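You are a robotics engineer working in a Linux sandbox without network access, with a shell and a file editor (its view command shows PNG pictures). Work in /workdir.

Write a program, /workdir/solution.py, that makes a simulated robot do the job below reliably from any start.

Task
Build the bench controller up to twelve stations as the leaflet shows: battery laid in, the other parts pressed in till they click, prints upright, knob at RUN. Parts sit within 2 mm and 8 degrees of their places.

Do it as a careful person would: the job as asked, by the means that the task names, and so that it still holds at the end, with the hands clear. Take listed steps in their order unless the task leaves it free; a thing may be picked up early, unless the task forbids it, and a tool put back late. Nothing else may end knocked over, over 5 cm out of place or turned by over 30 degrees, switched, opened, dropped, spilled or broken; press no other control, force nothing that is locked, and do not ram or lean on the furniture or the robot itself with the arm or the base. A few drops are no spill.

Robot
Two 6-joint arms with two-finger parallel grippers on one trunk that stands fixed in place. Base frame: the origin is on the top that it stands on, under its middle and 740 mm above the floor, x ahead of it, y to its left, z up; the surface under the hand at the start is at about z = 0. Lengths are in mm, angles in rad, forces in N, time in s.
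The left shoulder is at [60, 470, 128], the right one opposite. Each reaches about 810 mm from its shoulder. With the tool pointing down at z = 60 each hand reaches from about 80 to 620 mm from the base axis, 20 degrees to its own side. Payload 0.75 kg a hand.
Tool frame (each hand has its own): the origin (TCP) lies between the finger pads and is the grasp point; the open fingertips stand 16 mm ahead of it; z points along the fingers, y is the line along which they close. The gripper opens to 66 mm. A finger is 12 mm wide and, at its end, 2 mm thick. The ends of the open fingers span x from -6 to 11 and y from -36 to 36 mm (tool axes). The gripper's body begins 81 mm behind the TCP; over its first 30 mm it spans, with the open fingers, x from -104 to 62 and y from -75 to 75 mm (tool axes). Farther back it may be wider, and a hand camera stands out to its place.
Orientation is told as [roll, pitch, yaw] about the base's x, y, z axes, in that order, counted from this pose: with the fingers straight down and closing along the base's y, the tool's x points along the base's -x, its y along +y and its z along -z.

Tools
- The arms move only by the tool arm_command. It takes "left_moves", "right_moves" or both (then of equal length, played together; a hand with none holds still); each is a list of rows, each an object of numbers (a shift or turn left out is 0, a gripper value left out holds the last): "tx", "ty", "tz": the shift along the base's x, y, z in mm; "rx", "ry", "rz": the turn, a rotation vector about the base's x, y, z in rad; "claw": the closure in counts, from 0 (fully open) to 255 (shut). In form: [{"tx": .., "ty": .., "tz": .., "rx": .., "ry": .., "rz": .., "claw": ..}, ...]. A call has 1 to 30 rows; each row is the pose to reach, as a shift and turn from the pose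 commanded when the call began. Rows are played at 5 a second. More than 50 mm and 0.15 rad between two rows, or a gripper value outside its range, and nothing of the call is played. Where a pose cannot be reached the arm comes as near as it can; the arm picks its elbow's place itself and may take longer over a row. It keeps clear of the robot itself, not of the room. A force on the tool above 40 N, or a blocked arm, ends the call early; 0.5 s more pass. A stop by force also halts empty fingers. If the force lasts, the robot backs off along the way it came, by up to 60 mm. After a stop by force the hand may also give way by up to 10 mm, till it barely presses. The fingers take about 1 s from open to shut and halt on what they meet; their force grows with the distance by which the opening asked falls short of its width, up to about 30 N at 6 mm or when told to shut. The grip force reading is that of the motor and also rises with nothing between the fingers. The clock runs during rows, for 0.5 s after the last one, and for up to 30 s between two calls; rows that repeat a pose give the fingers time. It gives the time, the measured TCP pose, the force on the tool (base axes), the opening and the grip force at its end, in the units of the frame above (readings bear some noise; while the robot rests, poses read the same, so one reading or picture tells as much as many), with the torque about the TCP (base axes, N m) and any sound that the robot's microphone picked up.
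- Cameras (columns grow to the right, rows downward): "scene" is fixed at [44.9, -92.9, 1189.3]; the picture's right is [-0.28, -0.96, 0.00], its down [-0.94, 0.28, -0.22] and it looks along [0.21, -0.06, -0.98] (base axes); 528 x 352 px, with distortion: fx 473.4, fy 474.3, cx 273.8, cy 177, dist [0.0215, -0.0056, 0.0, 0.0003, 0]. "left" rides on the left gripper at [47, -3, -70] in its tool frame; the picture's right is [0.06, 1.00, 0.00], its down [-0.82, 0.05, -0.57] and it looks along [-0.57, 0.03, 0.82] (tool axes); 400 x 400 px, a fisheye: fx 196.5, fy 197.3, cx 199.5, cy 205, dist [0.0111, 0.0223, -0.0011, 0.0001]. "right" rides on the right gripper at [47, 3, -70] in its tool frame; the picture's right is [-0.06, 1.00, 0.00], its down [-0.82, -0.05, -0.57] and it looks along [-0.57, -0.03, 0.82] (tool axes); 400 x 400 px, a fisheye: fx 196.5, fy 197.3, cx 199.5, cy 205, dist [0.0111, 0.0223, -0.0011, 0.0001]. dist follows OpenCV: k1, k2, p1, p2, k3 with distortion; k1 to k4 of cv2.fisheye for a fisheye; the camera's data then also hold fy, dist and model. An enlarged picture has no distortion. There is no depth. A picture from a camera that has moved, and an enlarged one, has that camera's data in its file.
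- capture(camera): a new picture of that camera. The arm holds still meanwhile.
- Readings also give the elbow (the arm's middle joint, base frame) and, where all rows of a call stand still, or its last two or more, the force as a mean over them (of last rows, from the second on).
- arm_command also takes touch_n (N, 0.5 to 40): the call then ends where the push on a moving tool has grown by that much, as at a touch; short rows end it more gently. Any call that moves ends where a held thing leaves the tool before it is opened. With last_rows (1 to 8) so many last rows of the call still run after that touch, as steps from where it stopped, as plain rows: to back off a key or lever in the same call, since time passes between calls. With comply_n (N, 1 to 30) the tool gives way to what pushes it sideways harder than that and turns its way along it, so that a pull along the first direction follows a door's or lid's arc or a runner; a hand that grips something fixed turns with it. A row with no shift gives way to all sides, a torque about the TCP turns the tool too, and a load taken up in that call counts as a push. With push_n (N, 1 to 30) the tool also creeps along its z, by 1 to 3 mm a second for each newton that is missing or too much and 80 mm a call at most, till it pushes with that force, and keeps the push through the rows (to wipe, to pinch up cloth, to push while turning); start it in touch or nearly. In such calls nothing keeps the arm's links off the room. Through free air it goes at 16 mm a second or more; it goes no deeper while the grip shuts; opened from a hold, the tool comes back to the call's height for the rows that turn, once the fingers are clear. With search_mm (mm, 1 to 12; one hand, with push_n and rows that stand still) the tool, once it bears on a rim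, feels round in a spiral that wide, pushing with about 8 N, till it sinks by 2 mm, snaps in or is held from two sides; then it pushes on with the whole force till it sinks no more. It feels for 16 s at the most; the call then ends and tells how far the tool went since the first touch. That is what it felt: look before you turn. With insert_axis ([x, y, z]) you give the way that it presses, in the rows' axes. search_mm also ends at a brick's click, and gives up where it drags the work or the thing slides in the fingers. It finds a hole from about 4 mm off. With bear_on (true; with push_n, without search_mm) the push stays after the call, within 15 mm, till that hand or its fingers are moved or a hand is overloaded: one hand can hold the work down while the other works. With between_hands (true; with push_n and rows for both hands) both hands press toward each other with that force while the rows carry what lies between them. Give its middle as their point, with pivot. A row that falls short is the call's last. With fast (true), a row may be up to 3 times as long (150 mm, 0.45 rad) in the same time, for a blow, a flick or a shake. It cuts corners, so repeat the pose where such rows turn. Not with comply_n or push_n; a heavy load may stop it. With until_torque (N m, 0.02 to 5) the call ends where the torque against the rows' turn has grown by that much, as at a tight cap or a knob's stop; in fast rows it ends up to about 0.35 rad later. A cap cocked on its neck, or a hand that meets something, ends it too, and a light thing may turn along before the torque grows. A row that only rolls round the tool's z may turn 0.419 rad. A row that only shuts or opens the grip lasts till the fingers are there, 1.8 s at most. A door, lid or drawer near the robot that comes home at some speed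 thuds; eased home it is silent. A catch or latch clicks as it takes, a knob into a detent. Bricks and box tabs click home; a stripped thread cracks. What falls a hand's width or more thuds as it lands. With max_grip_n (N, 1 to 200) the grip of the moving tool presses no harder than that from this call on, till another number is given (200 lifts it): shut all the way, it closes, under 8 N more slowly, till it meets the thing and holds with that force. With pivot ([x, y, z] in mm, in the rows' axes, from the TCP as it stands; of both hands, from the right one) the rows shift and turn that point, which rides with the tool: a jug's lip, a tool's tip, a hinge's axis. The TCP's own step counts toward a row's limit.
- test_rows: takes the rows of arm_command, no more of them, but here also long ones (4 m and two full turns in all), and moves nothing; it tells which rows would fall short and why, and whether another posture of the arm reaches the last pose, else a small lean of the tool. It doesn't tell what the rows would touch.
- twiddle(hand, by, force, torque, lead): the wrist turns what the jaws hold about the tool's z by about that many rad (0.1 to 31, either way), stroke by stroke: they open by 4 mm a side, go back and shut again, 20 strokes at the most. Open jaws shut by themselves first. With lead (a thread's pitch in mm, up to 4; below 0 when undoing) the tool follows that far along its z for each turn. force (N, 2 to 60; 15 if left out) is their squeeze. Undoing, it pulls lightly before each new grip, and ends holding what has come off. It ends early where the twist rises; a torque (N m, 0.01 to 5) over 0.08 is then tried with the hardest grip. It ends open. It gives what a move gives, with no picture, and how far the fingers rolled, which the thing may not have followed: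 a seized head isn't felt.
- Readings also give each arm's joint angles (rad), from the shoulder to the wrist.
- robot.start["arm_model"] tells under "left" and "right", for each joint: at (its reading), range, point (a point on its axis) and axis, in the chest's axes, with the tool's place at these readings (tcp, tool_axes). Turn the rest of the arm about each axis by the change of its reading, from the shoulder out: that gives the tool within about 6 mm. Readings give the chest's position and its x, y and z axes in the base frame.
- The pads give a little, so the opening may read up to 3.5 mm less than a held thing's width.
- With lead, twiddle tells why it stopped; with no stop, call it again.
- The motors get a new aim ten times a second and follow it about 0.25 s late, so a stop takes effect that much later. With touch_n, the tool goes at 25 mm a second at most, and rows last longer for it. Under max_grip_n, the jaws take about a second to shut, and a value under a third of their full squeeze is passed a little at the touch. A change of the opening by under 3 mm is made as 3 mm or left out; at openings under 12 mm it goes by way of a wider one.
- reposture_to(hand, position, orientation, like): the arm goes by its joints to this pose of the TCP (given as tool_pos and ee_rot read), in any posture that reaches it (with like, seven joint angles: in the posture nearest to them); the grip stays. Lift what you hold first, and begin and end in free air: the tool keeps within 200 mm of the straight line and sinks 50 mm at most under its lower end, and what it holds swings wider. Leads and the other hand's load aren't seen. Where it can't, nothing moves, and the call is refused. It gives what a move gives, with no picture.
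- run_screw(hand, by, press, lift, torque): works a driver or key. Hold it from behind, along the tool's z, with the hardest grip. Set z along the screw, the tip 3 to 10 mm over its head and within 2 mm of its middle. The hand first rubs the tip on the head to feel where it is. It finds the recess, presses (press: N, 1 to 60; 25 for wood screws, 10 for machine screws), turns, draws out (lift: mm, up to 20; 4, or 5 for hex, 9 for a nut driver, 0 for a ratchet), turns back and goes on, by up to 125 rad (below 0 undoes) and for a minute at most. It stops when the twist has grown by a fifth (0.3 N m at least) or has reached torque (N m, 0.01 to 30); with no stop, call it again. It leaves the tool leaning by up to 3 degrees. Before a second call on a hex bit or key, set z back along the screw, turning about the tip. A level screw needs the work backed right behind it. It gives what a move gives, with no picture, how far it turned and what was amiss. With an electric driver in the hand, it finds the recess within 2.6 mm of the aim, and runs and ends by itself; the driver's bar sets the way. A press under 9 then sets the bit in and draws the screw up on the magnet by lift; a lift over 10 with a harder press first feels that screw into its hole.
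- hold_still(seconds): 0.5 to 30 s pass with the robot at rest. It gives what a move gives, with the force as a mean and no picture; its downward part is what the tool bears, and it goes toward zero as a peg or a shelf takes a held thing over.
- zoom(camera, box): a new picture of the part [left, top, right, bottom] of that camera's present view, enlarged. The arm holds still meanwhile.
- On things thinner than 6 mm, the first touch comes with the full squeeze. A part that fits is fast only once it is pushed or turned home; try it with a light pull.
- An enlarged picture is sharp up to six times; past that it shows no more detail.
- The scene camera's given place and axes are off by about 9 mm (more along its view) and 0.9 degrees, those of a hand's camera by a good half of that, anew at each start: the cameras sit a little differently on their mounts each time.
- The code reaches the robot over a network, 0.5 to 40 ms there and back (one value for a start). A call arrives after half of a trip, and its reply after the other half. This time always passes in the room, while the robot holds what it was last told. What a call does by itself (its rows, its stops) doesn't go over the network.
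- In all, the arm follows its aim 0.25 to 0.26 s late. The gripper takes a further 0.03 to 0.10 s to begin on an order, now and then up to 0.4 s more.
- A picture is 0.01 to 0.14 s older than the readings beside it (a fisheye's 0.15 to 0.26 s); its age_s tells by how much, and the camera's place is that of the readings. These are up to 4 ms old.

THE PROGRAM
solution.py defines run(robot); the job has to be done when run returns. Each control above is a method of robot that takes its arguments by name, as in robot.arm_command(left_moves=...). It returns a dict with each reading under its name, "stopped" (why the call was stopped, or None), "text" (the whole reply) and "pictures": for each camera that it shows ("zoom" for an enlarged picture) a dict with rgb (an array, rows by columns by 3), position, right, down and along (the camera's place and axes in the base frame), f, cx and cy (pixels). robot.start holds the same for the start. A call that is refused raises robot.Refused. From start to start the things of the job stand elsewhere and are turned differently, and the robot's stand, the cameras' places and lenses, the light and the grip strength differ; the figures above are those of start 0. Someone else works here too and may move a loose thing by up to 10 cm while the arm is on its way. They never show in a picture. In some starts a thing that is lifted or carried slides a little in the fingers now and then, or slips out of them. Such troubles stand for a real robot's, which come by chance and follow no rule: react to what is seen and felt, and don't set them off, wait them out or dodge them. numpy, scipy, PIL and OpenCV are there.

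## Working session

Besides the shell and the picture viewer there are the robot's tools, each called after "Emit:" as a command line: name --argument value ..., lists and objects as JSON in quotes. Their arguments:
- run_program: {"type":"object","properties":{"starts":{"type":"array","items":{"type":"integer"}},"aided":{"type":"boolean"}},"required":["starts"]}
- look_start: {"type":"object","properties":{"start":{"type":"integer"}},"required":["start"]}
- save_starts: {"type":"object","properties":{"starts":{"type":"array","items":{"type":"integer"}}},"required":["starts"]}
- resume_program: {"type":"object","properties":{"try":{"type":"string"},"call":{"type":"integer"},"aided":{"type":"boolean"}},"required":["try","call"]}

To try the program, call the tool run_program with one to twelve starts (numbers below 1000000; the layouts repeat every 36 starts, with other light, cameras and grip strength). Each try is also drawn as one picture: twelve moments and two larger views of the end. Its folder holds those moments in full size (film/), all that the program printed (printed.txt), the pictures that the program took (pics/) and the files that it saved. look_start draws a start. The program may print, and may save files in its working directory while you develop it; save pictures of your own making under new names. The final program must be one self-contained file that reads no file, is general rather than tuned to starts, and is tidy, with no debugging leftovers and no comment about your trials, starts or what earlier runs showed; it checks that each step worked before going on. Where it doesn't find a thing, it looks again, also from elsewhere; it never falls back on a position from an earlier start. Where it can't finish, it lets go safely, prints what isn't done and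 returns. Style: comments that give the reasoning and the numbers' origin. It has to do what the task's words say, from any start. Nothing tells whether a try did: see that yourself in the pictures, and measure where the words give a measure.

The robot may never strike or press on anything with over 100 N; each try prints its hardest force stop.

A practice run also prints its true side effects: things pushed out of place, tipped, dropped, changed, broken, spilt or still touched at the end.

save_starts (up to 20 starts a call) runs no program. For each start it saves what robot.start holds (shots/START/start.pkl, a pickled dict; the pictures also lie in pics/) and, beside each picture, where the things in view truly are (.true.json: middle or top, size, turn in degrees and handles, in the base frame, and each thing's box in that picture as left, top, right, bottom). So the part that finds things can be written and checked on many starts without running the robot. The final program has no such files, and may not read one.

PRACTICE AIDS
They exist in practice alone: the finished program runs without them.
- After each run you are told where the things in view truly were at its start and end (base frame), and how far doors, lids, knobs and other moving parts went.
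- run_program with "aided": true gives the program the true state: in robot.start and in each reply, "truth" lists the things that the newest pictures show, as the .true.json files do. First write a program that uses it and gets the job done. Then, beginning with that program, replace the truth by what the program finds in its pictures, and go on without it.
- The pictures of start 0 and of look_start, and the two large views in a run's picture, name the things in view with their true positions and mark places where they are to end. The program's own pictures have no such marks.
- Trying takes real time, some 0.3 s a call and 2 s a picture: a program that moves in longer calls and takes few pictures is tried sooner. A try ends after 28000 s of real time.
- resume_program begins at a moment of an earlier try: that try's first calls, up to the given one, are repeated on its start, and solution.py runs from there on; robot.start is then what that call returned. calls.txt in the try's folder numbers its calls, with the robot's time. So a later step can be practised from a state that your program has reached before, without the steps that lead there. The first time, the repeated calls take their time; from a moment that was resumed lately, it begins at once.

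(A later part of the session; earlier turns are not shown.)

View /workdir/tmp/m.png

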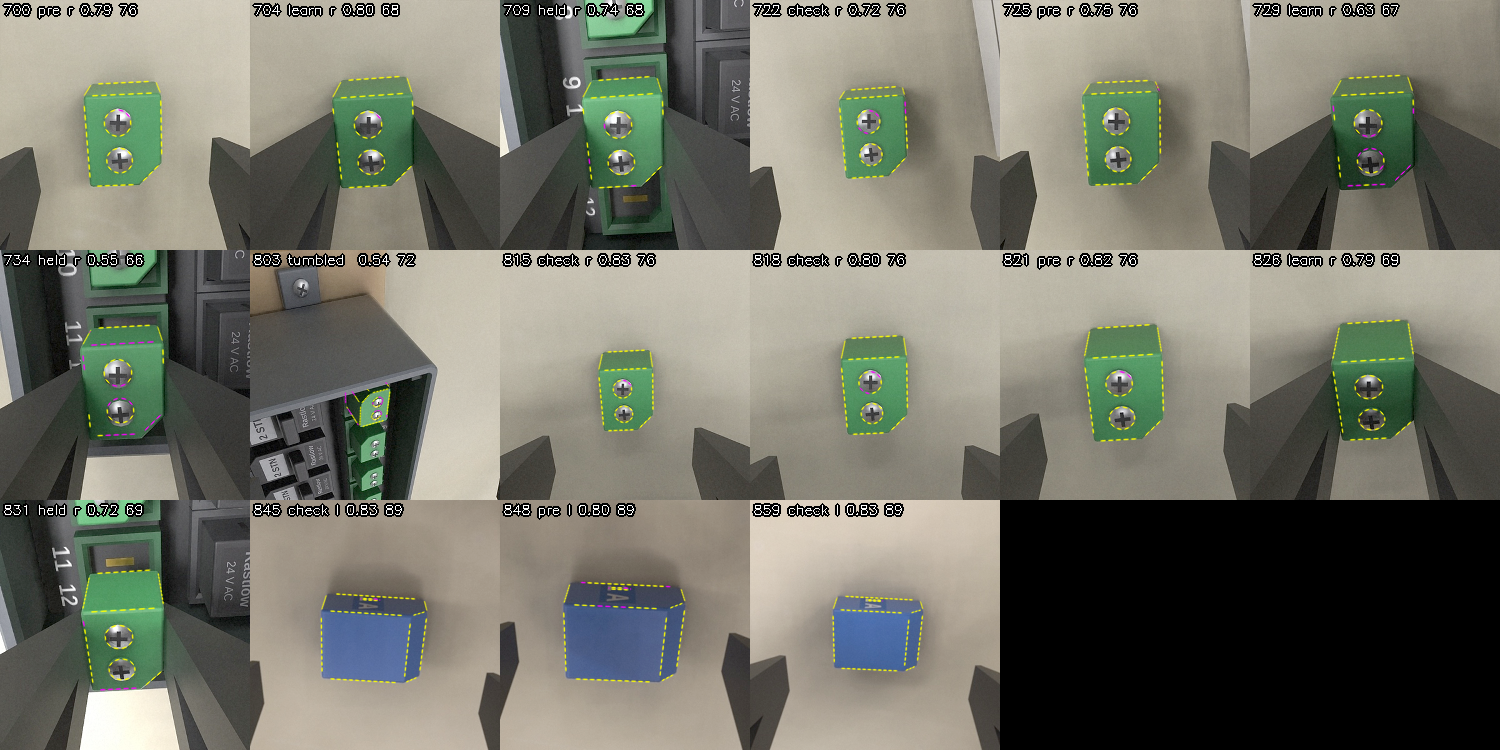

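```bash
cd /workdir && ls && wc -l src/*.py && cat src/70_plan.py
```

```text
dev
pics
runs
shots
solution.py
src
start0
tmp
tools
    81 src/00_head.py
   117 src/10_shapes.py
    50 src/20_housing.py
   116 src/22_parts.py
   157 src/30_vision.py
    59 src/32_findhousing.py
   116 src/34_findpart.py
   108 src/36_tumbled.py
    31 src/40_gripper.py
    98 src/45_room.py
   263 src/50_arm.py
    58 src/55_calibration.py
   199 src/60_bench.py
   225 src/65_scout.py
   196 src/70_plan.py
    51 src/75_slide.py
   305 src/80_build.py
    10 src/90_run.py
  2240 total
# ---------------------------------------------------------------------------------------------
# Planning. A part that lies on its side, or beyond the reach of the arm that can fit it, is put
# down on a free spot and gripped anew. The cheapest chain of such carries is searched for.
# ---------------------------------------------------------------------------------------------

HANDY = 370  # how far from its shoulder's axis an arm can lean its hand all ways
HOVER = 50  # the height from which a hand comes straight down on a part or a socket


class Grasp:
    """A way to hold a part: T is the gripper's pose in the part's frame, and width what it grips."""

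    def __init__(self, T, width, cost):
        self.T, self.width, self.cost = T, width, cost


def spare_grips(kind):
    """Grips all over a part's body, for getting it out of a tight place."""
    body = max(kind.shape.solids, key=lambda solid: np.ptp(solid.corners, axis=0).prod()).corners
    middle, size = (body.min(0) + body.max(0)) / 2, np.ptp(body, axis=0)
    return [(middle + size * shares, axis, size @ axis, 0.5 + 6 * np.linalg.norm(shares))
            for axis in (EX, EY, EZ) for shares in itertools.product((-0.3, 0, 0.3), repeat=3)
            if 10 < size @ axis < 50 and axis @ shares == 0]


def grasps(kind, grips):
    """Each grip from all round.

    With 28 steps a part is stood up by leaning the hand 4/7 of a quarter turn toward its camera
    and then 3/7 toward its bulky side, which both just clear the bench.
    """
    for (point, axis, width, cost), sign, k in itertools.product(grips, (1, -1), range(28)):
        top = EZ - axis * axis[2]
        z = turn(axis * k * 2 * math.pi / 28) @ (-EZ if top.any() else EX)
        # A leaning fingertip dips by its corner, so it is set that much higher.
        T = pose(point + top * 2.5 * math.hypot(*z[:2]), np.c_[np.cross(sign * axis, z), sign * axis, z])
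        fingers = apply(T, finger_points(width + 0.5))
        if not any(solid.contains(fingers).any() for solid in kind.shape.solids):
            yield Grasp(T, width, cost)


class Carry:
    """One arm takes a part and lets it go at the target pose; `fits` if that is in its socket."""

    def __init__(self, part, arm, grasp, target, fits):
        self.part, self.arm, self.grasp, self.target, self.fits = part, arm, grasp, target, fits


class Planner:
    """Plans for one part, with all else standing as it does now."""

    REGRIP_COST = 3.0

    def __init__(self, bench, part):
        grips = part.kind.grips + (spare_grips(part.kind) if part.astray else [])
        self.bench, self.part, self.holds = bench, part, list(itertools.product(bench.arms, grasps(part.kind, grips)))
        self.room, self.inside = bench.room(part), bench.room(part, hollow=True)

    def opening(self, grasp, T, fitting=False):
        """A cost for how tight it is around the fingers at pose T, and how far they should open."""
        options = []
        for spare in (8, 5) if fitting else (18, 12, 7, 3):
            opening = np.clip(grasp.width + spare, 15, FULL_OPENING)  # under 12 mm they go by way of a wider one
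            closing = np.linspace(-EY, EY, 23) * opening / 2  # no thin wall may come between the fingers
            fingers = apply(T @ grasp.T, np.vstack([finger_points(opening), closing + 5 * EX, closing - 5 * EX]))
            free = min((self.inside if T[2, 3] > 45 else self.room).clearance(fingers), fingers[:, 2].min())
            options.append((0.6 * max(4 - free, 0) + 60 / spare ** 2 if free > 0 else math.inf, opening))
            if free > 4:
                break
        return min(options)

    def rate(self, arm, grasp, T, fitting=False):
        """The cost of holding the part so at pose T; infinite if that can't be done."""
        G = T @ grasp.T
        tilt = math.acos(np.clip(-G[2, 2], -1, 1))
        q = arm.solve(G) if tilt < (45 if fitting else 60) * DEG else None
        if q is None or arm.solve(raised(G, 25 if fitting else 8)) is None:
            return math.inf
        body = min(self.bench.leeway(arm, q, self.room, BODY_POINTS),
                   self.room.clearance(apply(raised(G, HOVER), BODY_POINTS)))
        if body < 4:
            return math.inf
        # A nearly stretched elbow or a nearly straight wrist makes the arm clumsy.
        return (grasp.cost + arm.reluctance(q) + (9 if fitting else 1) * tilt ** 2 + 10 * G[2, 1] ** 2
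                + 0.1 * max(22 - body, 0) + (10 if fitting else 4) * max(0.8 - q[2], 0) + 6 * max(0.55 - q[4], 0)
                + 20 * max(0.1 - min(*(q - JOINTS_LOW), *(JOINTS_HIGH - q)), 0)
                + self.opening(grasp, T, fitting)[0])

    def costs(self, poses, fitting=False):
        """The cost of each hold (columns) at each pose (rows)."""
        return np.reshape([self.rate(*hold, T, fitting) for T in poses for hold in self.holds],
                          (len(poses), len(self.holds)))

    def free_spots(self, shared):
        """Roomy places on the bench: two that are handy for each arm, and so many that both reach."""
        cells = level(np.mgrid[70:581:15, -690:691:15].reshape(2, -1).T, 12)
        free = self.room.distances(cells).min(0) - self.part.kind.shape.radius
        for spot in self.bench.shunned:
            free = np.minimum(free, np.linalg.norm(cells - spot, axis=1) - 60)
        usable = (free > 15) & (np.abs(apply(inv(self.bench.housing), cells)[:, 0]) < 560)
        cells, spots = cells[usable] * [1, 1, 0], []
        appeal = np.minimum(free[usable], 70) - 0.02 * np.linalg.norm(cells - self.part.middle, axis=1)
        left, right = (np.linalg.norm((cells - arm.shoulder)[:, :2], axis=1) for arm in self.bench.arms)
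        for count, drawback in ((shared, 0.5 * np.maximum(left, right)),
                                (2, 0.3 * np.abs(left - HANDY)), (2, 0.3 * np.abs(right - HANDY))):
            merit = appeal - drawback
            for _ in range(min(count, len(cells))):
                spots.append(cells[merit.argmax()])
                merit[np.linalg.norm(cells - spots[-1], axis=1) < 270 / count] = -math.inf
        return spots

    @staticmethod
    def stages(spots, rests):
        return [pose(spot, turn(EZ * yaw * DEG)) @ rest for spot in spots for rest in rests for yaw in range(0, 360, 30)]

    def cheapest(self, total, targets, seats=0):
        """The carry with the least total cost, or None; the first so many targets are in the socket."""
        if math.isinf(total.min(initial=math.inf)):
            return None
        target, hold = np.unravel_index(total.argmin(), total.shape)
        trace('plan cost %.1f' % total.min())
        return Carry(self.part, *self.holds[hold], targets[target], fits=target < seats)

    def plan(self, socket):
        """The first carry on the cheapest way into the socket; None if there is no way."""
        kind, seat = self.part.kind, self.bench.housing @ socket.place
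        seats = [seat @ pose(R=turn(EZ * yaw * DEG)) for yaw in range(0, 360 if kind.is_round else 1, 30)]
        take, fit = self.costs([self.part.T]), self.costs(seats, fitting=True)
        if math.isinf(take.min()):
            return None
        spots, targets, put = self.free_spots(shared=5), seats, self.costs([])
        # More stopovers are weighed only while the best way so far is a poor one. A round part
        # would roll off if it were laid on its side.
        for rests, good_enough in (([], 5), (kind.rests[:1], 25), ([] if kind.is_round else kind.rests[1:], 0)):
            stages = self.stages(spots, rests)
            targets, put, onward = targets + stages, np.vstack([put, self.costs(stages)]), fit
            for _ in range(3):
                from_stage = (put + onward.min(0)).min(1, keepdims=True)
                onward = np.vstack([fit, put + self.REGRIP_COST + from_stage])
            if (take + onward).min() < good_enough:
                break
        return self.cheapest(take + onward, targets, len(seats))

    def set_aside(self):
        """A carry to any free spot, best with the part upright; None if there is none."""
        take = self.costs([self.part.T])[0]
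        best = np.argsort(take)[:min(np.isfinite(take).sum(), 40)]
        self.holds = [self.holds[i] for i in best]
        stages = self.stages(self.free_spots(shared=2), self.part.kind.rests)
        lying = np.reshape([T[2, 2] < 0.9 for T in stages], (-1, 1))
        return self.cheapest(take[best] + self.costs(stages) + self.REGRIP_COST * lying, stages)

    def way_out(self):
        """A function that tells for places how far (mm) the part has to slide to lie handy and in the open."""
        cells = level(np.mgrid[0:700:10, -800:800:10].reshape(2, -1).T, 12)
        free, radius = self.room.distances(cells).min(0), self.part.kind.shape.radius
        reach = np.min([np.linalg.norm((cells - arm.shoulder)[:, :2], axis=1) for arm in self.bench.arms], 0)
        field = np.where((free > radius + 15) & (np.abs(reach - HANDY) < 190), 0, 1e4).reshape(70, 160)
        toll = np.interp(free / radius, [0.2, 0.5, 1], [200, 15, 10]).reshape(70, 160)  # narrows count longer
        for _ in range(60):
            field = np.minimum(field, ndimage.minimum_filter(field, 3) + toll)
        return lambda places: ndimage.map_coordinates(field, (places[:, :2] / 10 + [0, 80]).T, order=1, mode='nearest')

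    def shove(self):
        """A push with shut fingertips that gets the part out of a tight place.

        It returns an arm and its joint readings at every 10 mm of the push, or None.
        """
        bench, middle, hull = self.bench, self.part.middle * [1, 1, 0], apply(self.part.T, self.part.hull)
        hand, crowded, way_out = np.vstack([BODY_POINTS, finger_points(0)]), bench.room(), self.way_out()
        attitudes = [(lean, R) for lean in (0, 15, 25, 32, 40, 48) for R in leaning(lean, 15)]
        best_merit, best, tightest = -math.inf, None, min(self.room.clearance(hull), 4) - 1
        for angle in range(0, 360, 15):
            way = bench.housing[:3, :3] @ turn(EZ * angle * DEG) @ EX
            shifts = itertools.takewhile(lambda shift: self.room.clearance(hull + shift) > tightest,
                                         np.outer(range(0, 81, 10), way))
            gains = way_out(middle[None]) - way_out(middle + list(shifts))
            if max(gains) < 12:
                continue
            # The fingers come down 18 mm behind the part, so their first 10 mm move nothing.
            behind, gains = middle + way * (((hull - middle) @ way).min() - 18) + EZ * 12, [0, *gains]
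            for arm, (lean, R), aside in itertools.product(bench.arms, attitudes, (0, -9, 9)):
                path, free, start = [], 12, behind + np.array([-way[1], way[0], 0]) * aside
                for k, gain in enumerate(gains):
                    q = arm.solve(pose(start + way * 10 * k, R))
                    free = 0 if q is None else min(free, bench.leeway(arm, q, self.room if k else crowded, hand))
                    ease = 4 * free - 0.4 * lean - 3 * abs(aside)  # pushed off its middle, it mostly turns
                    if free < 2 or max(gains) + ease < best_merit:
                        break
                    path = [*path, q]
                    merit = gain + ease - 10 * arm.reluctance(path[0])
                    if gain > 12 and merit > best_merit:
                        best_merit, best = merit, (arm, path)
        return best
```

```bash
cd /workdir && cat src/80_build.py
```

```text
class Builder:
    SURE_LEAD = 45  # mm of edge; a wrong way of lying wins by less than half of that

    def __init__(self, bench):
        self.bench, self.scout, self.carry = bench, Scout(bench), None

    def undone(self):
        return [socket for socket in JOB if not any(part.socket is socket for part in self.bench.parts)]

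    def build(self):
        """Fills the sockets in the leaflet's order. One takes three carries at most, so 30 tries are ample."""
        self.bench.get_ready()
        self.scout.survey(200, self.bench.arms[1].gripper()[:3, 3])
        tries = dict.fromkeys(JOB, 0)
        while self.undone() and max(tries.values()) < 30:
            socket = self.undone()[0]
            tries[socket] += 1
            try:
                self.free_hands()
                self.carry = carry = self.choose(socket)
                if carry is None:
                    continue
                trace('CARRY', socket.name, carry.arm.side, 'w', carry.grasp.width, carry.part.middle, '->', carry.target[:3, 3], 'tilts', [round(math.acos(-.99999 * (T @ carry.grasp.T)[2, 2]) / DEG) for T in (carry.part.T, carry.target)], 'lead %.0f' % carry.part.lead)
                if self.approach(carry):
                    self.grip(carry)
                    if carry.fits:
                        self.fit(carry, socket)
                    else:
                        self.put_down(carry, carry.target)
            except Setback as setback:
                print(f'At the {socket.name}: {setback}.')
                trace('SETBACK', socket.name, setback)

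    def choose(self, socket):
        """The next carry toward filling the socket; None if a part had to be pushed into reach first."""
        def loose():
            return [part for part in self.bench.parts if part.kind is socket.kind and not part.socket]

        for part in [part for part in self.bench.parts if part.astray]:
            self.bench.parts.remove(part)
            self.scout.search(part.kind, part.middle, 200, 170)  # a part that falls goes up to 10 cm further
        for distance in (150, 240):
            if not loose():  # it may have been taken for another part, so all are looked for afresh
                self.bench.parts = [part for part in self.bench.parts if part.socket]
                self.scout.search(socket.kind, np.zeros(3), math.inf, distance)
        for part in self.bench.parts:
            carry = part.astray and Planner(self.bench, part).set_aside()
            if carry:
                return carry
        if not loose():
            raise Setback(f'no {socket.kind.name} was found')
        # Parts between the arms go first, as that is where parts are passed from one to the other.
        between = np.mean([arm.shoulder for arm in self.bench.arms], 0)
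        parts = sorted((part for part in loose() if not part.astray), key=lambda part: math.dist(part.middle, between))
        for part in parts:
            carry = Planner(self.bench, part).plan(socket)
            if carry:
                return carry
        for part in parts:
            self.scout.examine(part)
            planner = Planner(self.bench, part)
            carry = planner.plan(socket)
            if carry:
                return carry
            push = planner.shove()
            if push:
                return self.shove(part, *push)
            for other in self.bench.parts:  # a neighbour may be in the way
                if other is not part and not other.socket and np.linalg.norm(other.middle - part.middle) < 110:
                    carry = Planner(self.bench, other).set_aside()
                    if carry:
                        return carry
        raise Setback(f'the {socket.kind.name} cannot be reached')

    def shove(self, part, arm, path):
        """Slides a part along the bench with shut fingertips, and looks where it has got to."""
        trace('SHOVE', arm.side, part.middle, arm.gripper(path[0])[:3, 3], arm.gripper(path[-1])[:3, 3], arm.gripper(path[0])[:3, 2])
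        self.bench.travel(arm, arm.lifted(path[0], HOVER), opening=0)
        arm.glide(path[0], (38, 26, 16, 8, 3, 0))
        arm.settle(arm.gripper(path[0]), (2, 2.5, 0.05), 2)
        moved = arm.gripper(path[-1])[:3, 3] - arm.gripper(path[2])[:3, 3]
        part.put(pose(moved) @ part.T, doubt=30)
        arm.move(path[1:])
        arm.glide(path[-2], (4, 10, 19, 31, 45))
        self.scout.examine(part)

    def in_sight(self, arm, part):
        """Whether most of a part is in the open as the arm's camera sees it."""
        points = apply(raised(part.T, 2), part.hull)
        return self.bench.room(part).hides(points, arm.camera()[:3, 3]).mean() < 0.4

    def approach(self, carry):
        """Goes over the part and looks at it; False if the carry has to be planned anew."""
        arm, part, planned = carry.arm, carry.part, carry.part.T
        _, opening = Planner(self.bench, part).opening(carry.grasp, planned)
        self.bench.travel(arm, arm.lifted(arm.reach(planned @ carry.grasp.T), HOVER), opening)
        if part.astray:  # it has just been measured from all round
            return True
        seen = self.scout.check(arm, part) if self.in_sight(arm, part) else len(part.views) > 1
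        if not seen or (part.lead < self.SURE_LEAD and len(part.views) < 4):
            trace('second look', seen, part.lead)
            self.scout.examine(part)
            return False
        if not part.same(part.T, planned):
            trace('lies otherwise')
            return False
        if part.kind.is_round:
            part.T = part.T @ pose(R=turn(EZ * rotvec(inv(part.T) @ planned)[2]))
        return True

    def grip(self, carry):
        """Comes down on the part, with a last look on the way, and shuts the fingers on it."""
        arm, part, grasp, opening = carry.arm, carry.part, carry.grasp, carry.arm.opening
        arm.glide(arm.reach(part.T @ grasp.T), (38, 28, 20), slant=0.7)
        if self.in_sight(arm, part):
            radius = part.kind.shape.radius
            picture = arm.look(part.middle, radius + 12)
            fit = fit_lying(picture, part.kind, part.T, self.bench.blockers(arm, picture, part.middle, radius, part))
            note('pre', arm, picture, fit); trace('pre %.2f' % fit.support, gap(part.T, fit.T) / [1, 1, 1, DEG, DEG, DEG], 'miss', gap(part.T @ grasp.T, arm.gripper())[:3], opening)
            if fit.support < 0.3:
                raise Setback(f'the {part.kind.name} has moved')
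            part.T = fit.T
        part.put(part.T)
        q = arm.reach(part.T @ grasp.T)
        if opening - grasp.width < 10:
            arm.settle(arm.gripper(arm.lifted(q, 15, slant=0.7)), (1.2, 4, 0.03), 3)
        arm.glide(q, (14, 9, 4, 0), slant=0.7)
        arm.settle(part.T @ grasp.T, (1.5, 1.2, 0.03), 3)
        # Shutting centres the part between the fingers, and leaves the rest of the miss as it is.
        miss = unstep(inv(part.T @ grasp.T) @ arm.gripper()) * [1, 0, 1, 0, 1, 0]
        if np.linalg.norm(miss[:3]) > 5:
            arm.awkward.append(q)
            raise Setback(f'the fingers did not get round the {part.kind.name}')
        arm.set_fingers(0)
        trace('shut', arm.opening, arm.reply[arm.side + '_gripper_force'], miss[:3])
        if not grasp.width - 4 < arm.opening < grasp.width + (6 if part.astray else 2):
            arm.awkward.append(q)
            self.let_go(arm, opening)
            raise Setback(f'the fingers did not shut squarely on the {part.kind.name}')
        arm.part, arm.grasp = part, grasp.T @ step(miss)

    def put_down(self, carry, target):
        """Sets the held part on the bench and looks how it has come to lie."""
        arm, part, G = carry.arm, carry.part, target @ carry.grasp.T
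        self.lift_clear(arm)
        self.bench.travel(arm, arm.lifted(arm.reach(G), 40))
        self.bench.shunned.append(G[:3, 3])  # till it has proved to be free
        arm.glide(arm.reach(G), (28, 18, 11, 6, 3, 0))
        if arm.push() < 8:
            arm.settle(G, (10, 2.5, 0.1), 1)
        trace('put', gap(G, arm.gripper()) / [1, 1, 1, DEG, DEG, DEG], arm.push())
        # A part that has slid in the fingers touches up to 11 mm early.
        if (arm.gripper() - G)[2, 3] > 11 and not part.astray:
            raise Setback('something lies where the part was to go')
        self.bench.shunned.pop()
        part.put(target)
        part.astray = False
        self.let_go(arm, Planner(self.bench, part).opening(carry.grasp, target)[1])
        if not self.scout.check(arm, part):
            self.scout.examine(part)

    def lift_clear(self, arm):
        if self.bench.leeway(arm, arm.q, self.bench.room(), finger_points(arm.opening)) < 20:
            arm.rise()

    @staticmethod
    def let_go(arm, opening):
        arm.part = None
        arm.set_fingers(opening)
        arm.rise()

    def sight_socket(self, arm, socket):
        """The housing's pose as this camera sees it now, which takes out what the calibration left."""
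        bench, point = self.bench, apply(self.bench.housing, socket.place[:3, 3])
        picture = arm.look(point, 72)
        blockers = arm.fingers() + [(solid, arm.load_pose() if part is arm.part else part.T)
                                    for part in bench.parts if part.socket or part is arm.part
                                    for solid in part.kind.shape.solids]
        hold = stiffness([0.4, 0.4, 0.2, 0.002, 0.002, 0.002], inv(socket.place))
        fit = fit_edges(picture, HOUSING, bench.housing, hold, 2 * picture.scale_at(point), blockers,
                        [part.socket.name for part in bench.parts if part.socket])
        note('socket', arm, picture, fit); trace('socket %.2f' % fit.support, fit.count, unstep(inv(bench.housing @ socket.place) @ fit.T @ socket.place) / [1, 1, 1, DEG, DEG, DEG])
        return fit.T if fit.support > 0.45 and fit.count > 60 else bench.housing

    def fit(self, carry, socket):
        """Sets the held part into its socket and presses it home."""
        arm, part, place = carry.arm, carry.part, inv(self.bench.housing) @ carry.target
        watch = SlideWatch(arm)
        arm.rise()
        self.bench.travel(arm, arm.lifted(arm.reach(carry.target @ arm.grasp), HOVER))
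        for _ in range(3):
            arm.straight(raised(carry.target @ arm.grasp, socket.depth + 16), stride=10)
            if watch.has_slid():
                raise Setback(f'the {part.kind.name} has slid in the fingers')
            seat = self.sight_socket(arm, socket) @ place
            # The sockets' lead-in takes up 2 mm, so 0.8 mm and as much again at the part's ends will do.
            above = raised(seat @ arm.grasp, socket.depth + 4.5)
            arm.straight(above, stride=5)
            arm.settle(above, (0.8, 3, min(0.03, 1.1 / part.kind.shape.radius)))
            trace('near', unstep(inv(seat) @ arm.load_pose()) / [1, 1, 1, DEG, DEG, DEG])
            arm.sounds = ''
            if self.press(arm, socket, seat @ arm.grasp):
                break
        else:
            arm.awkward.append(arm.q)
            raise Setback(f'the {part.kind.name} did not go in')
        part.put(seat)
        arm.awkward.append(arm.q)  # till the fit has proved good
        try:
            self.let_go(arm, Planner(self.bench, part).opening(carry.grasp, seat, fitting=True)[1])
            if socket.snaps and not arm.has_clicked():
                self.poke(carry, socket)
        finally:
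            part.astray = not arm.has_clicked()
            part.socket = None if part.astray else socket
        if not socket.snaps and self.lies_home(part):
            part.astray, part.socket = False, socket
        trace('DONE', socket.name, arm.sounds, part.astray)
        if part.astray:
            raise Setback(f'the {part.kind.name} is not home')
        arm.awkward.pop()

    @staticmethod
    def press(arm, socket, home):
        """Goes down to the gripper pose `home` and pushes harder step by step till there is a click.

        It returns whether the part is in its socket. A part waits about 1 mm short of home for its
        click; the height tells of that only under a light push, before the fingers may have slid.
        """
        q = arm.reach(home)
        arm.straight(home, stride=3, trust=0)
        lead = arm.aim - q  # an aim that is this far ahead of the joints pushes with nothing
        for _ in range(2):
            if (arm.gripper() - home)[2, 3] > 2.5 and arm.push() < 4:  # far out, friction holds it in the air
                arm.aim = arm.aim + 0.6 * (arm.q - q)
                arm.move([q], trust=0)
                trace('down', gap(home, arm.gripper()) / [1, 1, 1, DEG, DEG, DEG], arm.reply[arm.side + '_contact_force'])
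        rest = arm.aim
        for force in range(6, 49, 6):
            trace('press', force - 6, gap(home, arm.gripper()) / [1, 1, 1, DEG, DEG, DEG], arm.reply[arm.side + '_contact_force'])
            miss = gap(home, arm.gripper())
            if force <= 24:
                height = miss[2]
            is_home = arm.has_clicked() if socket.snaps else height < 1.2
            on_rim = (force >= 18 and height > socket.depth - 1.3) or math.hypot(*miss[:2]) > 3.5
            # Push fits take up to 25 N, and the robot stops at 40 N.
            if is_home or on_rim or arm.push() > (31 if socket.snaps else 18):
                break
            if not arm.lean(rest, force, wiggle=bool(force >= 12 and 1.7 < miss[2] < socket.depth - 1)):
                break
        arm.lean(arm.q + lead, 2)  # rising before the fingers open would pull the part out again
        return arm.has_clicked() or (height < 2.5 and not on_rim)

    def poke(self, carry, socket):
        """Presses on a part's top with shut fingers, for a fit that is tighter than the grip is firm."""
        arm, part = carry.arm, carry.part
        top = part.T @ carry.grasp.T
        top[2, 3] += apply(part.T, part.kind.shape.corners)[:, 2].max() - apply(top, finger_points(0))[:, 2].min()
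        arm.set_fingers(0)
        for _ in range(2):
            if not arm.has_clicked():
                arm.straight(raised(top, 7), stride=8)
                arm.settle(raised(top, 7), (1, 3, 0.03))
                self.press(arm, socket, top)
                arm.rise()
                trace('POKED', arm.sounds)

    def lies_home(self, part):
        """Whether a part that gives no click is seen within 2 mm and 6 degrees of its place."""
        views = self.scout.ring(part.middle, part.kind.shape.radius + 30, count=3, without=part)
        shape = part.kind.shape
        fits = fit_views(views, shape, part.T, stiffness([2, 2, 2, 0.1, 0.1, 0.1]), 3 * views[0][0].scale_at(part.middle))
        miss = unstep(pose(-shape.middle) @ inv(part.T) @ fits[0].T @ pose(shape.middle))
        trace('lies', miss / [1, 1, 1, DEG, DEG, DEG], [(round(float(fit.support), 2), bool(shows(fit, part.kind))) for fit in fits]); [note('lies', None, fit.edges.picture, fit) for fit in fits if fit.edges]
        return (any(shows(fit, part.kind) for fit in fits)
                and np.linalg.norm(miss[:3]) < 2 and np.linalg.norm(miss[3:]) < 6 * DEG)

    def free_hands(self):
        """After a setback: lifts the hands clear, and puts what one holds back on the bench."""
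        for arm in self.bench.arms:
            self.lift_clear(arm)
            part = arm.part
            if part:
                arm.rest(1)  # empty fingers have shut by then
                if arm.opening < max(self.carry.grasp.width - 14, 2):
                    part.put(arm.load_pose())
                    part.astray, arm.part = True, None
                    raise Setback(f'the {part.kind.name} has slipped from the fingers')
                self.put_down(self.carry, self.carry.target if part.astray else part.T)

    def withdraw(self):
        """Leaves both hands empty and clear of the work."""
        for _ in range(3):
            try:
                self.free_hands()
                for arm in self.bench.arms:
                    self.bench.park(arm)
                return
            except Setback as setback:
                print(f'While withdrawing: {setback}.')
        for arm in self.bench.arms:
            if arm.part:
                arm.set_fingers(FULL_OPENING)
```

```bash
cd /workdir && cat src/00_head.py src/40_gripper.py src/45_room.py src/50_arm.py
```

```text
"""Builds the twelve-station bench controller with two soft arms and their hand cameras."""
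import copy
import itertools
import math

import cv2
import numpy as np
from scipy import ndimage

# ---------------------------------------------------------------------------------------------
# Geometry. Poses are 4 x 4 matrices; lengths are in mm and angles in rad.
# ---------------------------------------------------------------------------------------------

DEG = math.pi / 180
EX, EY, EZ = np.eye(3)


def turn(vector):
    """The rotation matrix of a rotation vector."""
    return cv2.Rodrigues(np.asarray(vector, float))[0]


def rotvec(R):
    """The rotation vector of a rotation matrix."""
    v = np.array([R[2, 1] - R[1, 2], R[0, 2] - R[2, 0], R[1, 0] - R[0, 1]]) / 2
    sine, cosine = np.linalg.norm(v), (R[0, 0] + R[1, 1] + R[2, 2] - 1) / 2
    if sine < 1e-4:
        return v if cosine > 0 else cv2.Rodrigues(np.array(R[:3, :3]))[0].ravel()
    return v * math.atan2(sine, cosine) / sine


def pose(p=(0, 0, 0), R=None):
    T = np.eye(4)
    T[:3, 3] = p
    if R is not None:
        T[:3, :3] = R
    return T


def inv(T):
    return pose(-T[:3, 3] @ T[:3, :3], T[:3, :3].T)


def apply(T, points):
    return np.asarray(points) @ T[:3, :3].T + T[:3, 3]


def step(x):
    """The pose of six numbers: a shift and a rotation vector."""
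    return pose(x[:3], turn(x[3:]))


def unstep(T):
    return np.concatenate([T[:3, 3], rotvec(T)])


def gap(A, B):
    """The shift and the rotation vector, in base axes, that take pose A to pose B."""
    return np.concatenate([B[:3, 3] - A[:3, 3], rotvec(B[:3, :3] @ A[:3, :3].T)])


def raised(T, height):
    return pose(EZ * height) @ T


def unit(v):
    v = np.asarray(v, float)
    return v / np.maximum(np.linalg.norm(v, axis=-1, keepdims=True), 1e-12)


def stiffness(sigmas, frame=np.eye(4)):
    """Weights (6 x 6) that hold a body to a pose with these spreads, given in another frame.

    frame is the body's pose in that other frame; the spreads are three shifts and three turns
    about its origin.
    """
    R, p = frame[:3, :3], frame[:3, 3]
    carry = np.block([[R, np.cross(p, R.T).T], [np.zeros((3, 3)), R]])
    return carry / np.asarray(sigmas, float)[:, None]


# ---------------------------------------------------------------------------------------------
# The gripper. Here its frame has the origin midway between the fingertips, 16 mm ahead of the
# TCP, since the fingers toe in and grip with their ends.
# ---------------------------------------------------------------------------------------------

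TIP_AHEAD = 16.0
FULL_OPENING = 66.0
DOWN = np.diag([-1.0, 1.0, -1.0])  # the tool's axes at roll, pitch and yaw 0


def finger_solids(opening, length=60.0):
    """The two wedges, as fitted to their outlines in the hand cameras."""
    def ring(side, back):
        near, far = 5.1 + 0.215 * back, -5.1 - 0.337 * back
        inner, outer = opening / 2 + 0.08 + 0.096 * back, opening / 2 + 1.5 + 0.437 * back
        return level(rect((near + far) / 2, side * (inner + outer) / 2, near - far, outer - inner), -back)
    return [Solid(ring(side, length), ring(side, 0)) for side in (-1, 1)]


def find_fingers(picture, opening):
    """The gripper's pose in a picture whose camera pose is given in the gripper's own frame."""
    shape = Shape(finger_solids(opening, 36), spacing=1.5)
    shape.sharp[:] = False  # black on black: only the outlines show, and not those of the cut ends
    shape.contrast[:] = unit(DARKER)
    shape.tag = np.where(shape.axis[:, 2] < -35, 'cut', '')
    hold = stiffness([4, 4, 4, 0.006, 0.006, 0.006], inv(picture.camera))  # the mount's stated errors
    fits = [fit_edges(picture, shape, pose(shift), hold, 24, covered=['cut'], prior=np.eye(4))
            for shift in [(0, 0, 0), (6, 0, 0), (-6, 0, 0), (0, 6, 0), (0, -6, 0)]]
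    return max(fits, key=lambda fit: fit.support)


# ---------------------------------------------------------------------------------------------
# Keeping clear: the hand is a cloud of points and all else is boxes.
# ---------------------------------------------------------------------------------------------

def box_points(low, high, spacing):
    """A grid of points on a box's faces."""
    axes = [np.linspace(a, b, math.ceil((b - a) / spacing) + 1) for a, b in zip(low, high)]
    grid = np.array(list(itertools.product(*axes)))
    return grid[((grid == low) | (grid == high)).any(1)]


# The gripper's body within its stated bounds, as the other hand's camera shows it: the rail, the
# camera, the bracket opposite, and the motors up to the wrist.
BODY_POINTS = np.vstack([box_points(low, high, 26) for low, high in [
    ((-26, -75, -123), (24, 75, -97)), ((35, -18, -108), (59, 18, -86)),
    ((-107, -44, -152), (-55, 44, -110)), ((-45, -38, -250), (33, 38, -150))]])
# One shut finger's inner and outer face; it widens toward its carriage, which is 58 mm wide.
FINGER_POINTS = np.array([
    (side * min(5.1 + taper * back, 29), y, -back) for back in (0, 3, 6, 10, 14, 19, 25, 32, 42, 54, 68, 84)
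    for y, taper in ((0.096 * back, 0.337), (1.5 + 0.437 * back, 0.215)) for side in (-1, 0, 1)])


def finger_points(opening):
    one = FINGER_POINTS + EY * opening / 2
    return np.vstack([one, one * [1, -1, 1]])


def box(T, corners, padding=0.0):
    """An obstacle: the box around corners that are given in the frame T, padded all round."""
    low, high = np.min(corners, 0), np.max(corners, 0)
    return inv(T @ pose((low + high) / 2)), (high - low) / 2, padding


class Room:
    """The obstacles at one moment; the bench itself is the plane z = 0."""

    def __init__(self, boxes):
        self.frames, self.halves, self.paddings = map(np.array, zip(*boxes))

    def distances(self, points, which=slice(None)):
        frames = self.frames[which]
        out = np.abs(frames[:, :3, :3] @ points.T + frames[:, :3, 3:]) - self.halves[which, :, None]
        return (np.sqrt((np.maximum(out, 0) ** 2).sum(1)) + np.minimum(out.max(1), 0)
                - self.paddings[which, None])

    def clearance(self, points):
        """The least distance of the points from the boxes, told up to 30 mm."""
        middle = points.mean(0, keepdims=True)
        near = self.distances(middle)[:, 0] < np.linalg.norm(points - middle, axis=1).max() + 30
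        return self.distances(points, near).min(initial=30)

    def hides(self, points, eye, grow=0.0):
        """Which points lie in or behind a box, grown by that much, as seen from the eye."""
        hidden = np.zeros(len(points), bool)
        for frame, half in zip(self.frames, self.halves + grow):
            start = apply(frame, points)
            way = apply(frame, eye) - start + 1e-9
            a, b = (-half - start) / way, (half - start) / way
            hidden |= np.minimum(a, b).max(1, initial=0) < np.maximum(a, b).min(1, initial=1)
        return hidden


def column(T, radius, low, high, padding=0.0):
    """An eight-sided obstacle round the z axis of T, as four crossed boxes."""
    return [box(T @ pose(R=turn(EZ * k * 45 * DEG)), [(-radius, -0.41 * radius, low), (radius, 0.41 * radius, high)],
                padding) for k in range(4)]


def fixture_boxes(shoulders):
    """The camera mast, whose boom leans back by 17 degrees, and the arms' feet and motors."""
    mast = pose(np.mean(shoulders, 0) * [1, 1, 0] - EX * 60)
    boxes = [*column(mast, 53, 0, 70),
             box(mast @ pose(EZ * 70, turn(EY * -17 * DEG)), [(-25, -25, 0), (25, 25, 600)], 10)]
    for shoulder in shoulders:  # the robot won't bring a hand within about 97 mm of an arm's axis
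        foot = pose(shoulder * [1, 1, 0])
        boxes += column(foot, 103, 0, 20) + column(foot, 70, 0, 165, 24)
    return boxes


def housing_boxes(housing, leaflet, hollow):
    """The housing on its board, and what stands behind it.

    Its thin walls could pass between the hand's points, so it is hollow only for reaching in.
    """
    solids = [prism(rect(0, 0, *HOUSING_SIZE), 0, 52 if hollow else RIM_Z), prism(rect(0, 0, 342, 240), 0, 15),
              prism(rect(88, 58, 6, 6), 0, 88)]
    if hollow:  # the walls, the terminals' ledge, the sockets on the left deck and the cover's posts
        solids += [*HOUSING.screens, prism(rect(34, -83, 208, 23), 0, 64), prism(rect(34, -98, 208, 9), 0, 60),
                   prism(rect(-110, -3, 32, 194), 0, 73.5)]
        solids += [prism(rect(x, y, 7, 7), 0, 80) for x in (-70, 138.5) for y in (-104, -1)]
    # A carton and a spool are kept in the bench's back corners; each is given 15 mm all round.
    solids.append(prism(rect(472, 368, 160, 125), 0, 80))
    boxes = [box(housing, solid.corners) for solid in solids] + column(housing @ pose((-515, 372, 0)), 80, 0, 105)
    if not hollow:  # its corners could poke between the hand's points, so they are padded by half their spacing
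        boxes += [box(housing, [corner], 13) for corner in level(rect(0, 0, *HOUSING_SIZE), RIM_Z)]
    return boxes + [box(housing @ leaflet, [(-212, 0, -150), (212, 310, 0)], 4)]


# ---------------------------------------------------------------------------------------------
# An arm. Its links and joint ranges are those of robot.start['arm_model']. The six joints are
# waist, shoulder, elbow, forearm roll, wrist pitch and tool roll.
# ---------------------------------------------------------------------------------------------

UPPER_ARM, FOREARM, HAND = np.array([59.55, 0, 300]), 300.0, 199.8
TCP_TO_GRIPPER = pose((3.1, 0, TIP_AHEAD))  # the fingers' ends span x from -6 to 11
# The ranges less room for corrections. The elbow keeps 7 mm short of full stretch, and the wrist
# off its singularity at pitch 0.
JOINTS_LOW = np.array([-2.2, -1.2, 0.5, -2.3, 0.2, -2.9])
JOINTS_HIGH = np.array([2.2, 1.16, 2.9, 2.3, 2.08, 2.9])
# Measured in small steps: friction holds a joint till its aim is this far ahead (the low end of
# what was seen, so that corrections don't overshoot), and gravity shifts that band by SAG.
FRICTION_LAG = np.array([2, 11, 5, 2, 3, 3]) * 1e-3
SAG = np.array([0, 6, 3, 0, 8, 0]) * 1e-3
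# N mm a rad, from how the torque read at each joint grows with its distance from its aim.
JOINT_STIFFNESS = np.array([43, 265, 227, 78, 50, 10]) * 1e3
PARKED = np.array([0, -0.5, 1.9, 0, 1.74, 0])  # the tool points down at about (280, +-470, 260)


class Setback(Exception):
    """A step did not go as planned; the work goes on from a new look."""


class Arm:
    def __init__(self, robot, side):
        self.robot, self.side, self.sign = robot, side, 1 if side == 'left' else -1
        self.shoulder = np.array([60.0, 470 * self.sign, 128])
        self.offsets, self.stand = np.zeros(6), np.eye(4)  # its errors, see Calibration
        self.heading = np.zeros(6)  # the way that each joint last went
        self.sounds, self.awkward = '', []  # what was heard, and postures in which a step failed
        self.part, self.grasp = None, None  # what it holds, and the gripper's pose in that part's frame
        self.read(robot.start)
        self.aim, self.swaying = self.q - SAG, False
        self.lens = robot.start['pictures'][side]
        self.stated_mount = inv(self.links(self.q)[0] @ TCP_TO_GRIPPER) @ stated_camera(self.lens)
        self.mount, self.bench_colour = self.stated_mount, None

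    def links(self, q):
        """The TCP's pose, and a point and the direction of each joint's axis."""
        upper = turn(EZ * q[0]) @ turn(EY * q[1])
        fore = upper @ turn(EY * q[2])
        rolled = fore @ turn(EZ * q[3])
        hand = rolled @ turn(EY * q[4]) @ turn(EZ * q[5])
        elbow = self.shoulder + upper @ UPPER_ARM
        wrist = elbow + fore[:, 2] * FOREARM
        return (pose(wrist + hand[:, 2] * HAND, hand),
                np.array([self.shoulder, self.shoulder, elbow, wrist, wrist, wrist]),
                np.array([EZ, upper[:, 1], upper[:, 1], fore[:, 2], rolled[:, 1], hand[:, 2]]))

    def jacobian(self, q, point):
        """Shift and turn (base axes) of a point that rides on the hand, for each joint."""
        _, points, axes = self.links(q)
        return np.c_[np.cross(axes, point - points), axes].T

    def gripper(self, q=None):
        """Where the gripper truly is at these joint readings, or now."""
        return self.stand @ self.links((self.q if q is None else q) + self.offsets)[0] @ TCP_TO_GRIPPER

    def solve(self, gripper, leeway=0.0):
        """The joint readings that put the gripper there, elbow up; None if it can't be reached."""
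        gripper = inv(self.stand) @ gripper
        R = gripper[:3, :3]
        x, y, z = gripper[:3, 3] - R @ (TCP_TO_GRIPPER[:3, 3] + EZ * HAND) - self.shoulder
        upper, span = math.hypot(*UPPER_ARM), math.hypot(x, y, z)
        if not 20 < span < upper + FOREARM:
            return None
        slope, waist = math.atan2(math.hypot(x, y), z), math.atan2(y, x)
        shoulder = (slope - math.acos((upper ** 2 + span ** 2 - FOREARM ** 2) / (2 * upper * span))
                    - math.atan2(UPPER_ARM[0], UPPER_ARM[2]))
        fore = slope + math.acos((FOREARM ** 2 + span ** 2 - upper ** 2) / (2 * FOREARM * span))
        M = (turn(EZ * waist) @ turn(EY * fore)).T @ R
        q = np.array([waist, shoulder, fore - shoulder, math.atan2(M[1, 2], M[0, 2]),
                      math.atan2(math.hypot(M[0, 2], M[1, 2]), M[2, 2]),
                      math.atan2(M[2, 1], -M[2, 0])]) - self.offsets
        return q if ((q > JOINTS_LOW - leeway) & (q < JOINTS_HIGH + leeway)).all() else None

    def refine(self, tcp):
        """The joints are read to 1 mrad only; this brings them in line with the finer TCP pose."""
        now = self.links(self.q)[0]
        weight = np.array([1, 1, 1, 200, 200, 200])
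        J = self.jacobian(self.q, now[:3, 3]) * weight[:, None]
        self.q = self.q + np.linalg.solve(J.T @ J + 400 * np.eye(6), J.T @ (gap(now, tcp) * weight))

    def read(self, reply):
        mirror = np.array([-self.sign, 1, 1, -self.sign, 1, -self.sign])
        self.q = np.array(reply[f'{self.side}_joint angles'])[[0, 1, 3, 4, 5, 6]] * mirror
        roll, pitch, yaw = reply[f'{self.side}_ee_rot']
        self.refine(pose(reply[f'{self.side}_tool_pos'],
                         turn(EZ * yaw) @ turn(EY * pitch) @ turn(EX * roll) @ DOWN))
        self.opening, self.reply = reply[f'{self.side}_grip_width'], reply
        self.sounds += reply.get('heard') or ''

    def play(self, aims, opening=None):
        """Sends joint aims as rows, 20 to a call so that a row's turn stays under half a turn."""
        for first in range(0, len(aims), 20):
            start, part = self.links(self.aim)[0], aims[first:first + 20]
            rows = [dict(zip(('tx', 'ty', 'tz', 'rx', 'ry', 'rz'), gap(start, self.links(q)[0]).tolist()))
                    for q in part]
            if opening is not None:
                rows[0]['claw'] = round(255 * (1 - min(max(opening / FULL_OPENING, 0), 1)))
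            try:
                self.read(self.robot.arm_command(**{f'{self.side}_moves': rows}))
            except self.robot.Refused as refusal:
                raise Setback(f'a move was refused: {refusal}') from refusal
            self.aim, self.swaying = part[-1], True
            if self.reply['stopped'] or 'out of reach' in self.reply['text']:
                self.aim, self.heading = self.q - SAG, np.zeros(6)
                return False
        return True

    def between(self, a, b, stride=44.0):
        """Evenly spaced joint values after a and up to b, within a row's 50 mm and 0.15 rad."""
        count = 1
        while True:
            qs = np.linspace(a, b, count + 1)
            poses = [self.links(q)[0] for q in qs]
            moves = np.linalg.norm(np.reshape(list(map(gap, poses, poses[1:])), (-1, 2, 3)), axis=2)
            excess = (moves / [stride, 0.14]).max()
            if excess <= 1:
                return list(qs[1:])
            count = math.ceil(count * excess)

    def move(self, path, stride=44.0, opening=None, trust=0.7):
        """Goes through free air by these joint readings, aiming ahead by what friction takes."""
        aims, last = [self.aim], self.q
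        for q in path:
            self.heading = np.where(np.abs(q - last) > 0.0015 + FRICTION_LAG / 8, np.sign(q - last), self.heading)
            aims += self.between(aims[-1], q - SAG + FRICTION_LAG * self.heading, stride)
            last = q
        if len(aims) > 2:  # the soft arm overshoots unless it eases in
            aims.insert(-1, 0.2 * aims[-2] + 0.8 * aims[-1])
        if not self.play(aims[1:], opening):
            if 'held thing' not in self.reply['text']:
                self.awkward.append(last)
            raise Setback((self.reply['stopped'] or f'the {self.side} arm fell short').split(';')[0])
        # The robot doesn't tell its aim, so that is reckoned anew from where the arm came to rest.
        # Each aim errs by some 2 mrad by chance, which is why one move isn't trusted in full.
        self.aim = self.aim + trust * (self.q - last)

    def settle(self, gripper, within=(0.7, 1.5, 0.025), tries=8):
        """Corrects the gripper's pose till it is within so many mm across, mm in height and rad."""
        for _ in range(tries):
            miss = gap(self.gripper(), gripper)
            if (np.array([math.hypot(*miss[:2]), abs(miss[2]), np.linalg.norm(miss[3:])]) < within).all():
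                return
            if self.push() > 12:  # more than friction feigns: it bears on something
                return
            self.move([self.reach(gripper)], trust=0.6)

    def reach(self, gripper):
        q = self.solve(gripper, leeway=0.05)
        if q is None:
            raise Setback(f'out of the {self.side} arm\'s reach')
        return q

    def straight(self, gripper, stride=20.0, **options):
        """Moves the fingertips along a straight line."""
        start = self.gripper()
        way = gap(start, gripper)
        shares = np.linspace(0, 1, math.ceil(np.linalg.norm(way[:3]) / stride) + 1)[1:]
        self.move([self.reach(pose(start[:3, 3] + s * way[:3], turn(s * way[3:]) @ start[:3, :3]))
                   for s in shares], **options)

    def lifted(self, q, height, slant=0.0):
        """Joint readings with the fingertips that much higher; at full stretch the hand leans out.

        With a slant of 1, the lowest 14 mm of that way lie about along the fingers.
        """
        G = self.gripper(q)
        G[:3, 3] += [*(-slant * min(height, 14) * G[:2, 2]), height]
        outward = unit(np.cross(G[:3, 3] - self.shoulder, EZ))
        for lean in sorted(np.linspace(-0.7, 0.7, 141), key=abs):
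            higher = self.solve(pose(G[:3, 3], turn(outward * lean) @ G[:3, :3]), leeway=0.05)
            # Long moves are less exact, so high up the elbow is kept more bent.
            if higher is not None and np.abs(higher - q).max() < 1.2 and higher[2] > min(0.4 + height / 400, 0.7):
                return higher
        return q

    def glide(self, q, heights, slant=0.0):
        """Moves the fingertips up or down, through these heights over their place at q."""
        self.move([self.lifted(q, height, slant) for height in heights])

    def rise(self):
        self.glide(self.q, (4, 10, 19, 31, 45))

    def lean(self, rest, force, wiggle=False):
        """Aims beyond `rest` by what each joint gives under that force, to push straight down.

        A wiggle adds 4 N sideways, once all round, which frees a part that sticks on a lead-in.
        """
        tips = (self.links(self.q)[0] @ TCP_TO_GRIPPER)[:3, 3]
        give, aims = self.jacobian(self.q, tips)[:3] / JOINT_STIFFNESS, [self.aim]
        for push in [*level(circle(0, 0, 8, 8), -force)] * wiggle + [-force * EZ]:
            aims += self.between(aims[-1], rest + push @ give)
        return self.play(aims[1:])

    def push(self):
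        """How hard the hand bears down."""
        return self.reply[f'{self.side}_contact_force'][2]

    def has_clicked(self):
        """Whether a part was heard to snap home, and not to pop out again."""
        return self.sounds.count('snap') > self.sounds.count('pop')

    def reluctance(self, q):
        """A cost that steers away from postures in which steps have failed, and bars them after three."""
        failures = sum(max(0, 1 - np.linalg.norm((q - bad) * [4, 4, 4, 1, 1, 0.5])) for bad in self.awkward)
        return 6 * failures ** 2 if failures < 2.4 else math.inf

    def is_parked(self):
        return np.abs(self.q - PARKED)[:3].max() < 0.1

    def camera(self, q=None):
        return self.gripper(q) @ self.mount

    def set_fingers(self, opening):
        if not self.play([self.aim], opening):  # a stop by force halts the fingers and takes the push off
            self.play([self.aim], opening)

    def rest(self, seconds):
        self.read(self.robot.hold_still(seconds=seconds))
        self.swaying = False

    def look(self, point, radius):
        """An enlarged picture of the ball around a point; the lens is close to equidistant."""
        ray = apply(inv(self.camera()), point)
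        f, size = self.lens['f'], self.lens['rgb'].shape[0]
        centre = [self.lens['cx'], self.lens['cy']] + unit(ray[:2]) * f * math.acos(unit(ray)[2])
        half = np.clip(f * math.atan2(radius, np.linalg.norm(ray)), size / 12, 0.42 * size)
        centre = np.clip(centre, half + 20, size - half - 20)
        return self.zoom([*(centre - half), *(centre + half)])

    def zoom(self, box):
        if self.swaying:  # a picture is up to 0.26 s older than the readings that go with it
            self.rest(0.5)
        reply = self.robot.zoom(camera=self.side, box=[float(v) for v in box])
        data, self.sounds = reply['pictures']['zoom'], self.sounds + (reply.get('heard') or '')
        self.refine(stated_camera(data) @ inv(TCP_TO_GRIPPER @ self.stated_mount))
        return Picture(data, self.camera(), self.bench_colour)

    def look_wide(self):
        return self.zoom(np.array([0.08, 0.08, 0.92, 0.92]) * self.lens['rgb'].shape[0])

    def fingers(self):
        """The fingers as they stand in the camera's way."""
        return [(solid, self.gripper()) for solid in finger_solids(self.opening, 75)]

    def sees(self, q, points, room, margin):
        """Which points its camera shows well at q with the fingers open, with so many mm to spare."""
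        camera = self.camera(q)
        rays = unit(points - camera[:3, 3])
        # Enlarged pictures reach 52 degrees from the lens's axis, and flat views tell little.
        seen = (rays @ camera[:3, 2] > math.cos((46 - margin / 5) * DEG)) & (rays[:, 2] < -0.6)
        for solid in finger_solids(FULL_OPENING, 75):  # three times nearer, so a third of the margin
            seen[seen] = ~solid.hides(apply(inv(self.gripper(q)), points[seen]), self.mount[:3, 3], margin / 3)
        seen[seen] = ~room.hides(points[seen], camera[:3, 3], margin * 0.7)
        return seen

    def load_pose(self):
        return self.gripper() @ inv(self.grasp)
```

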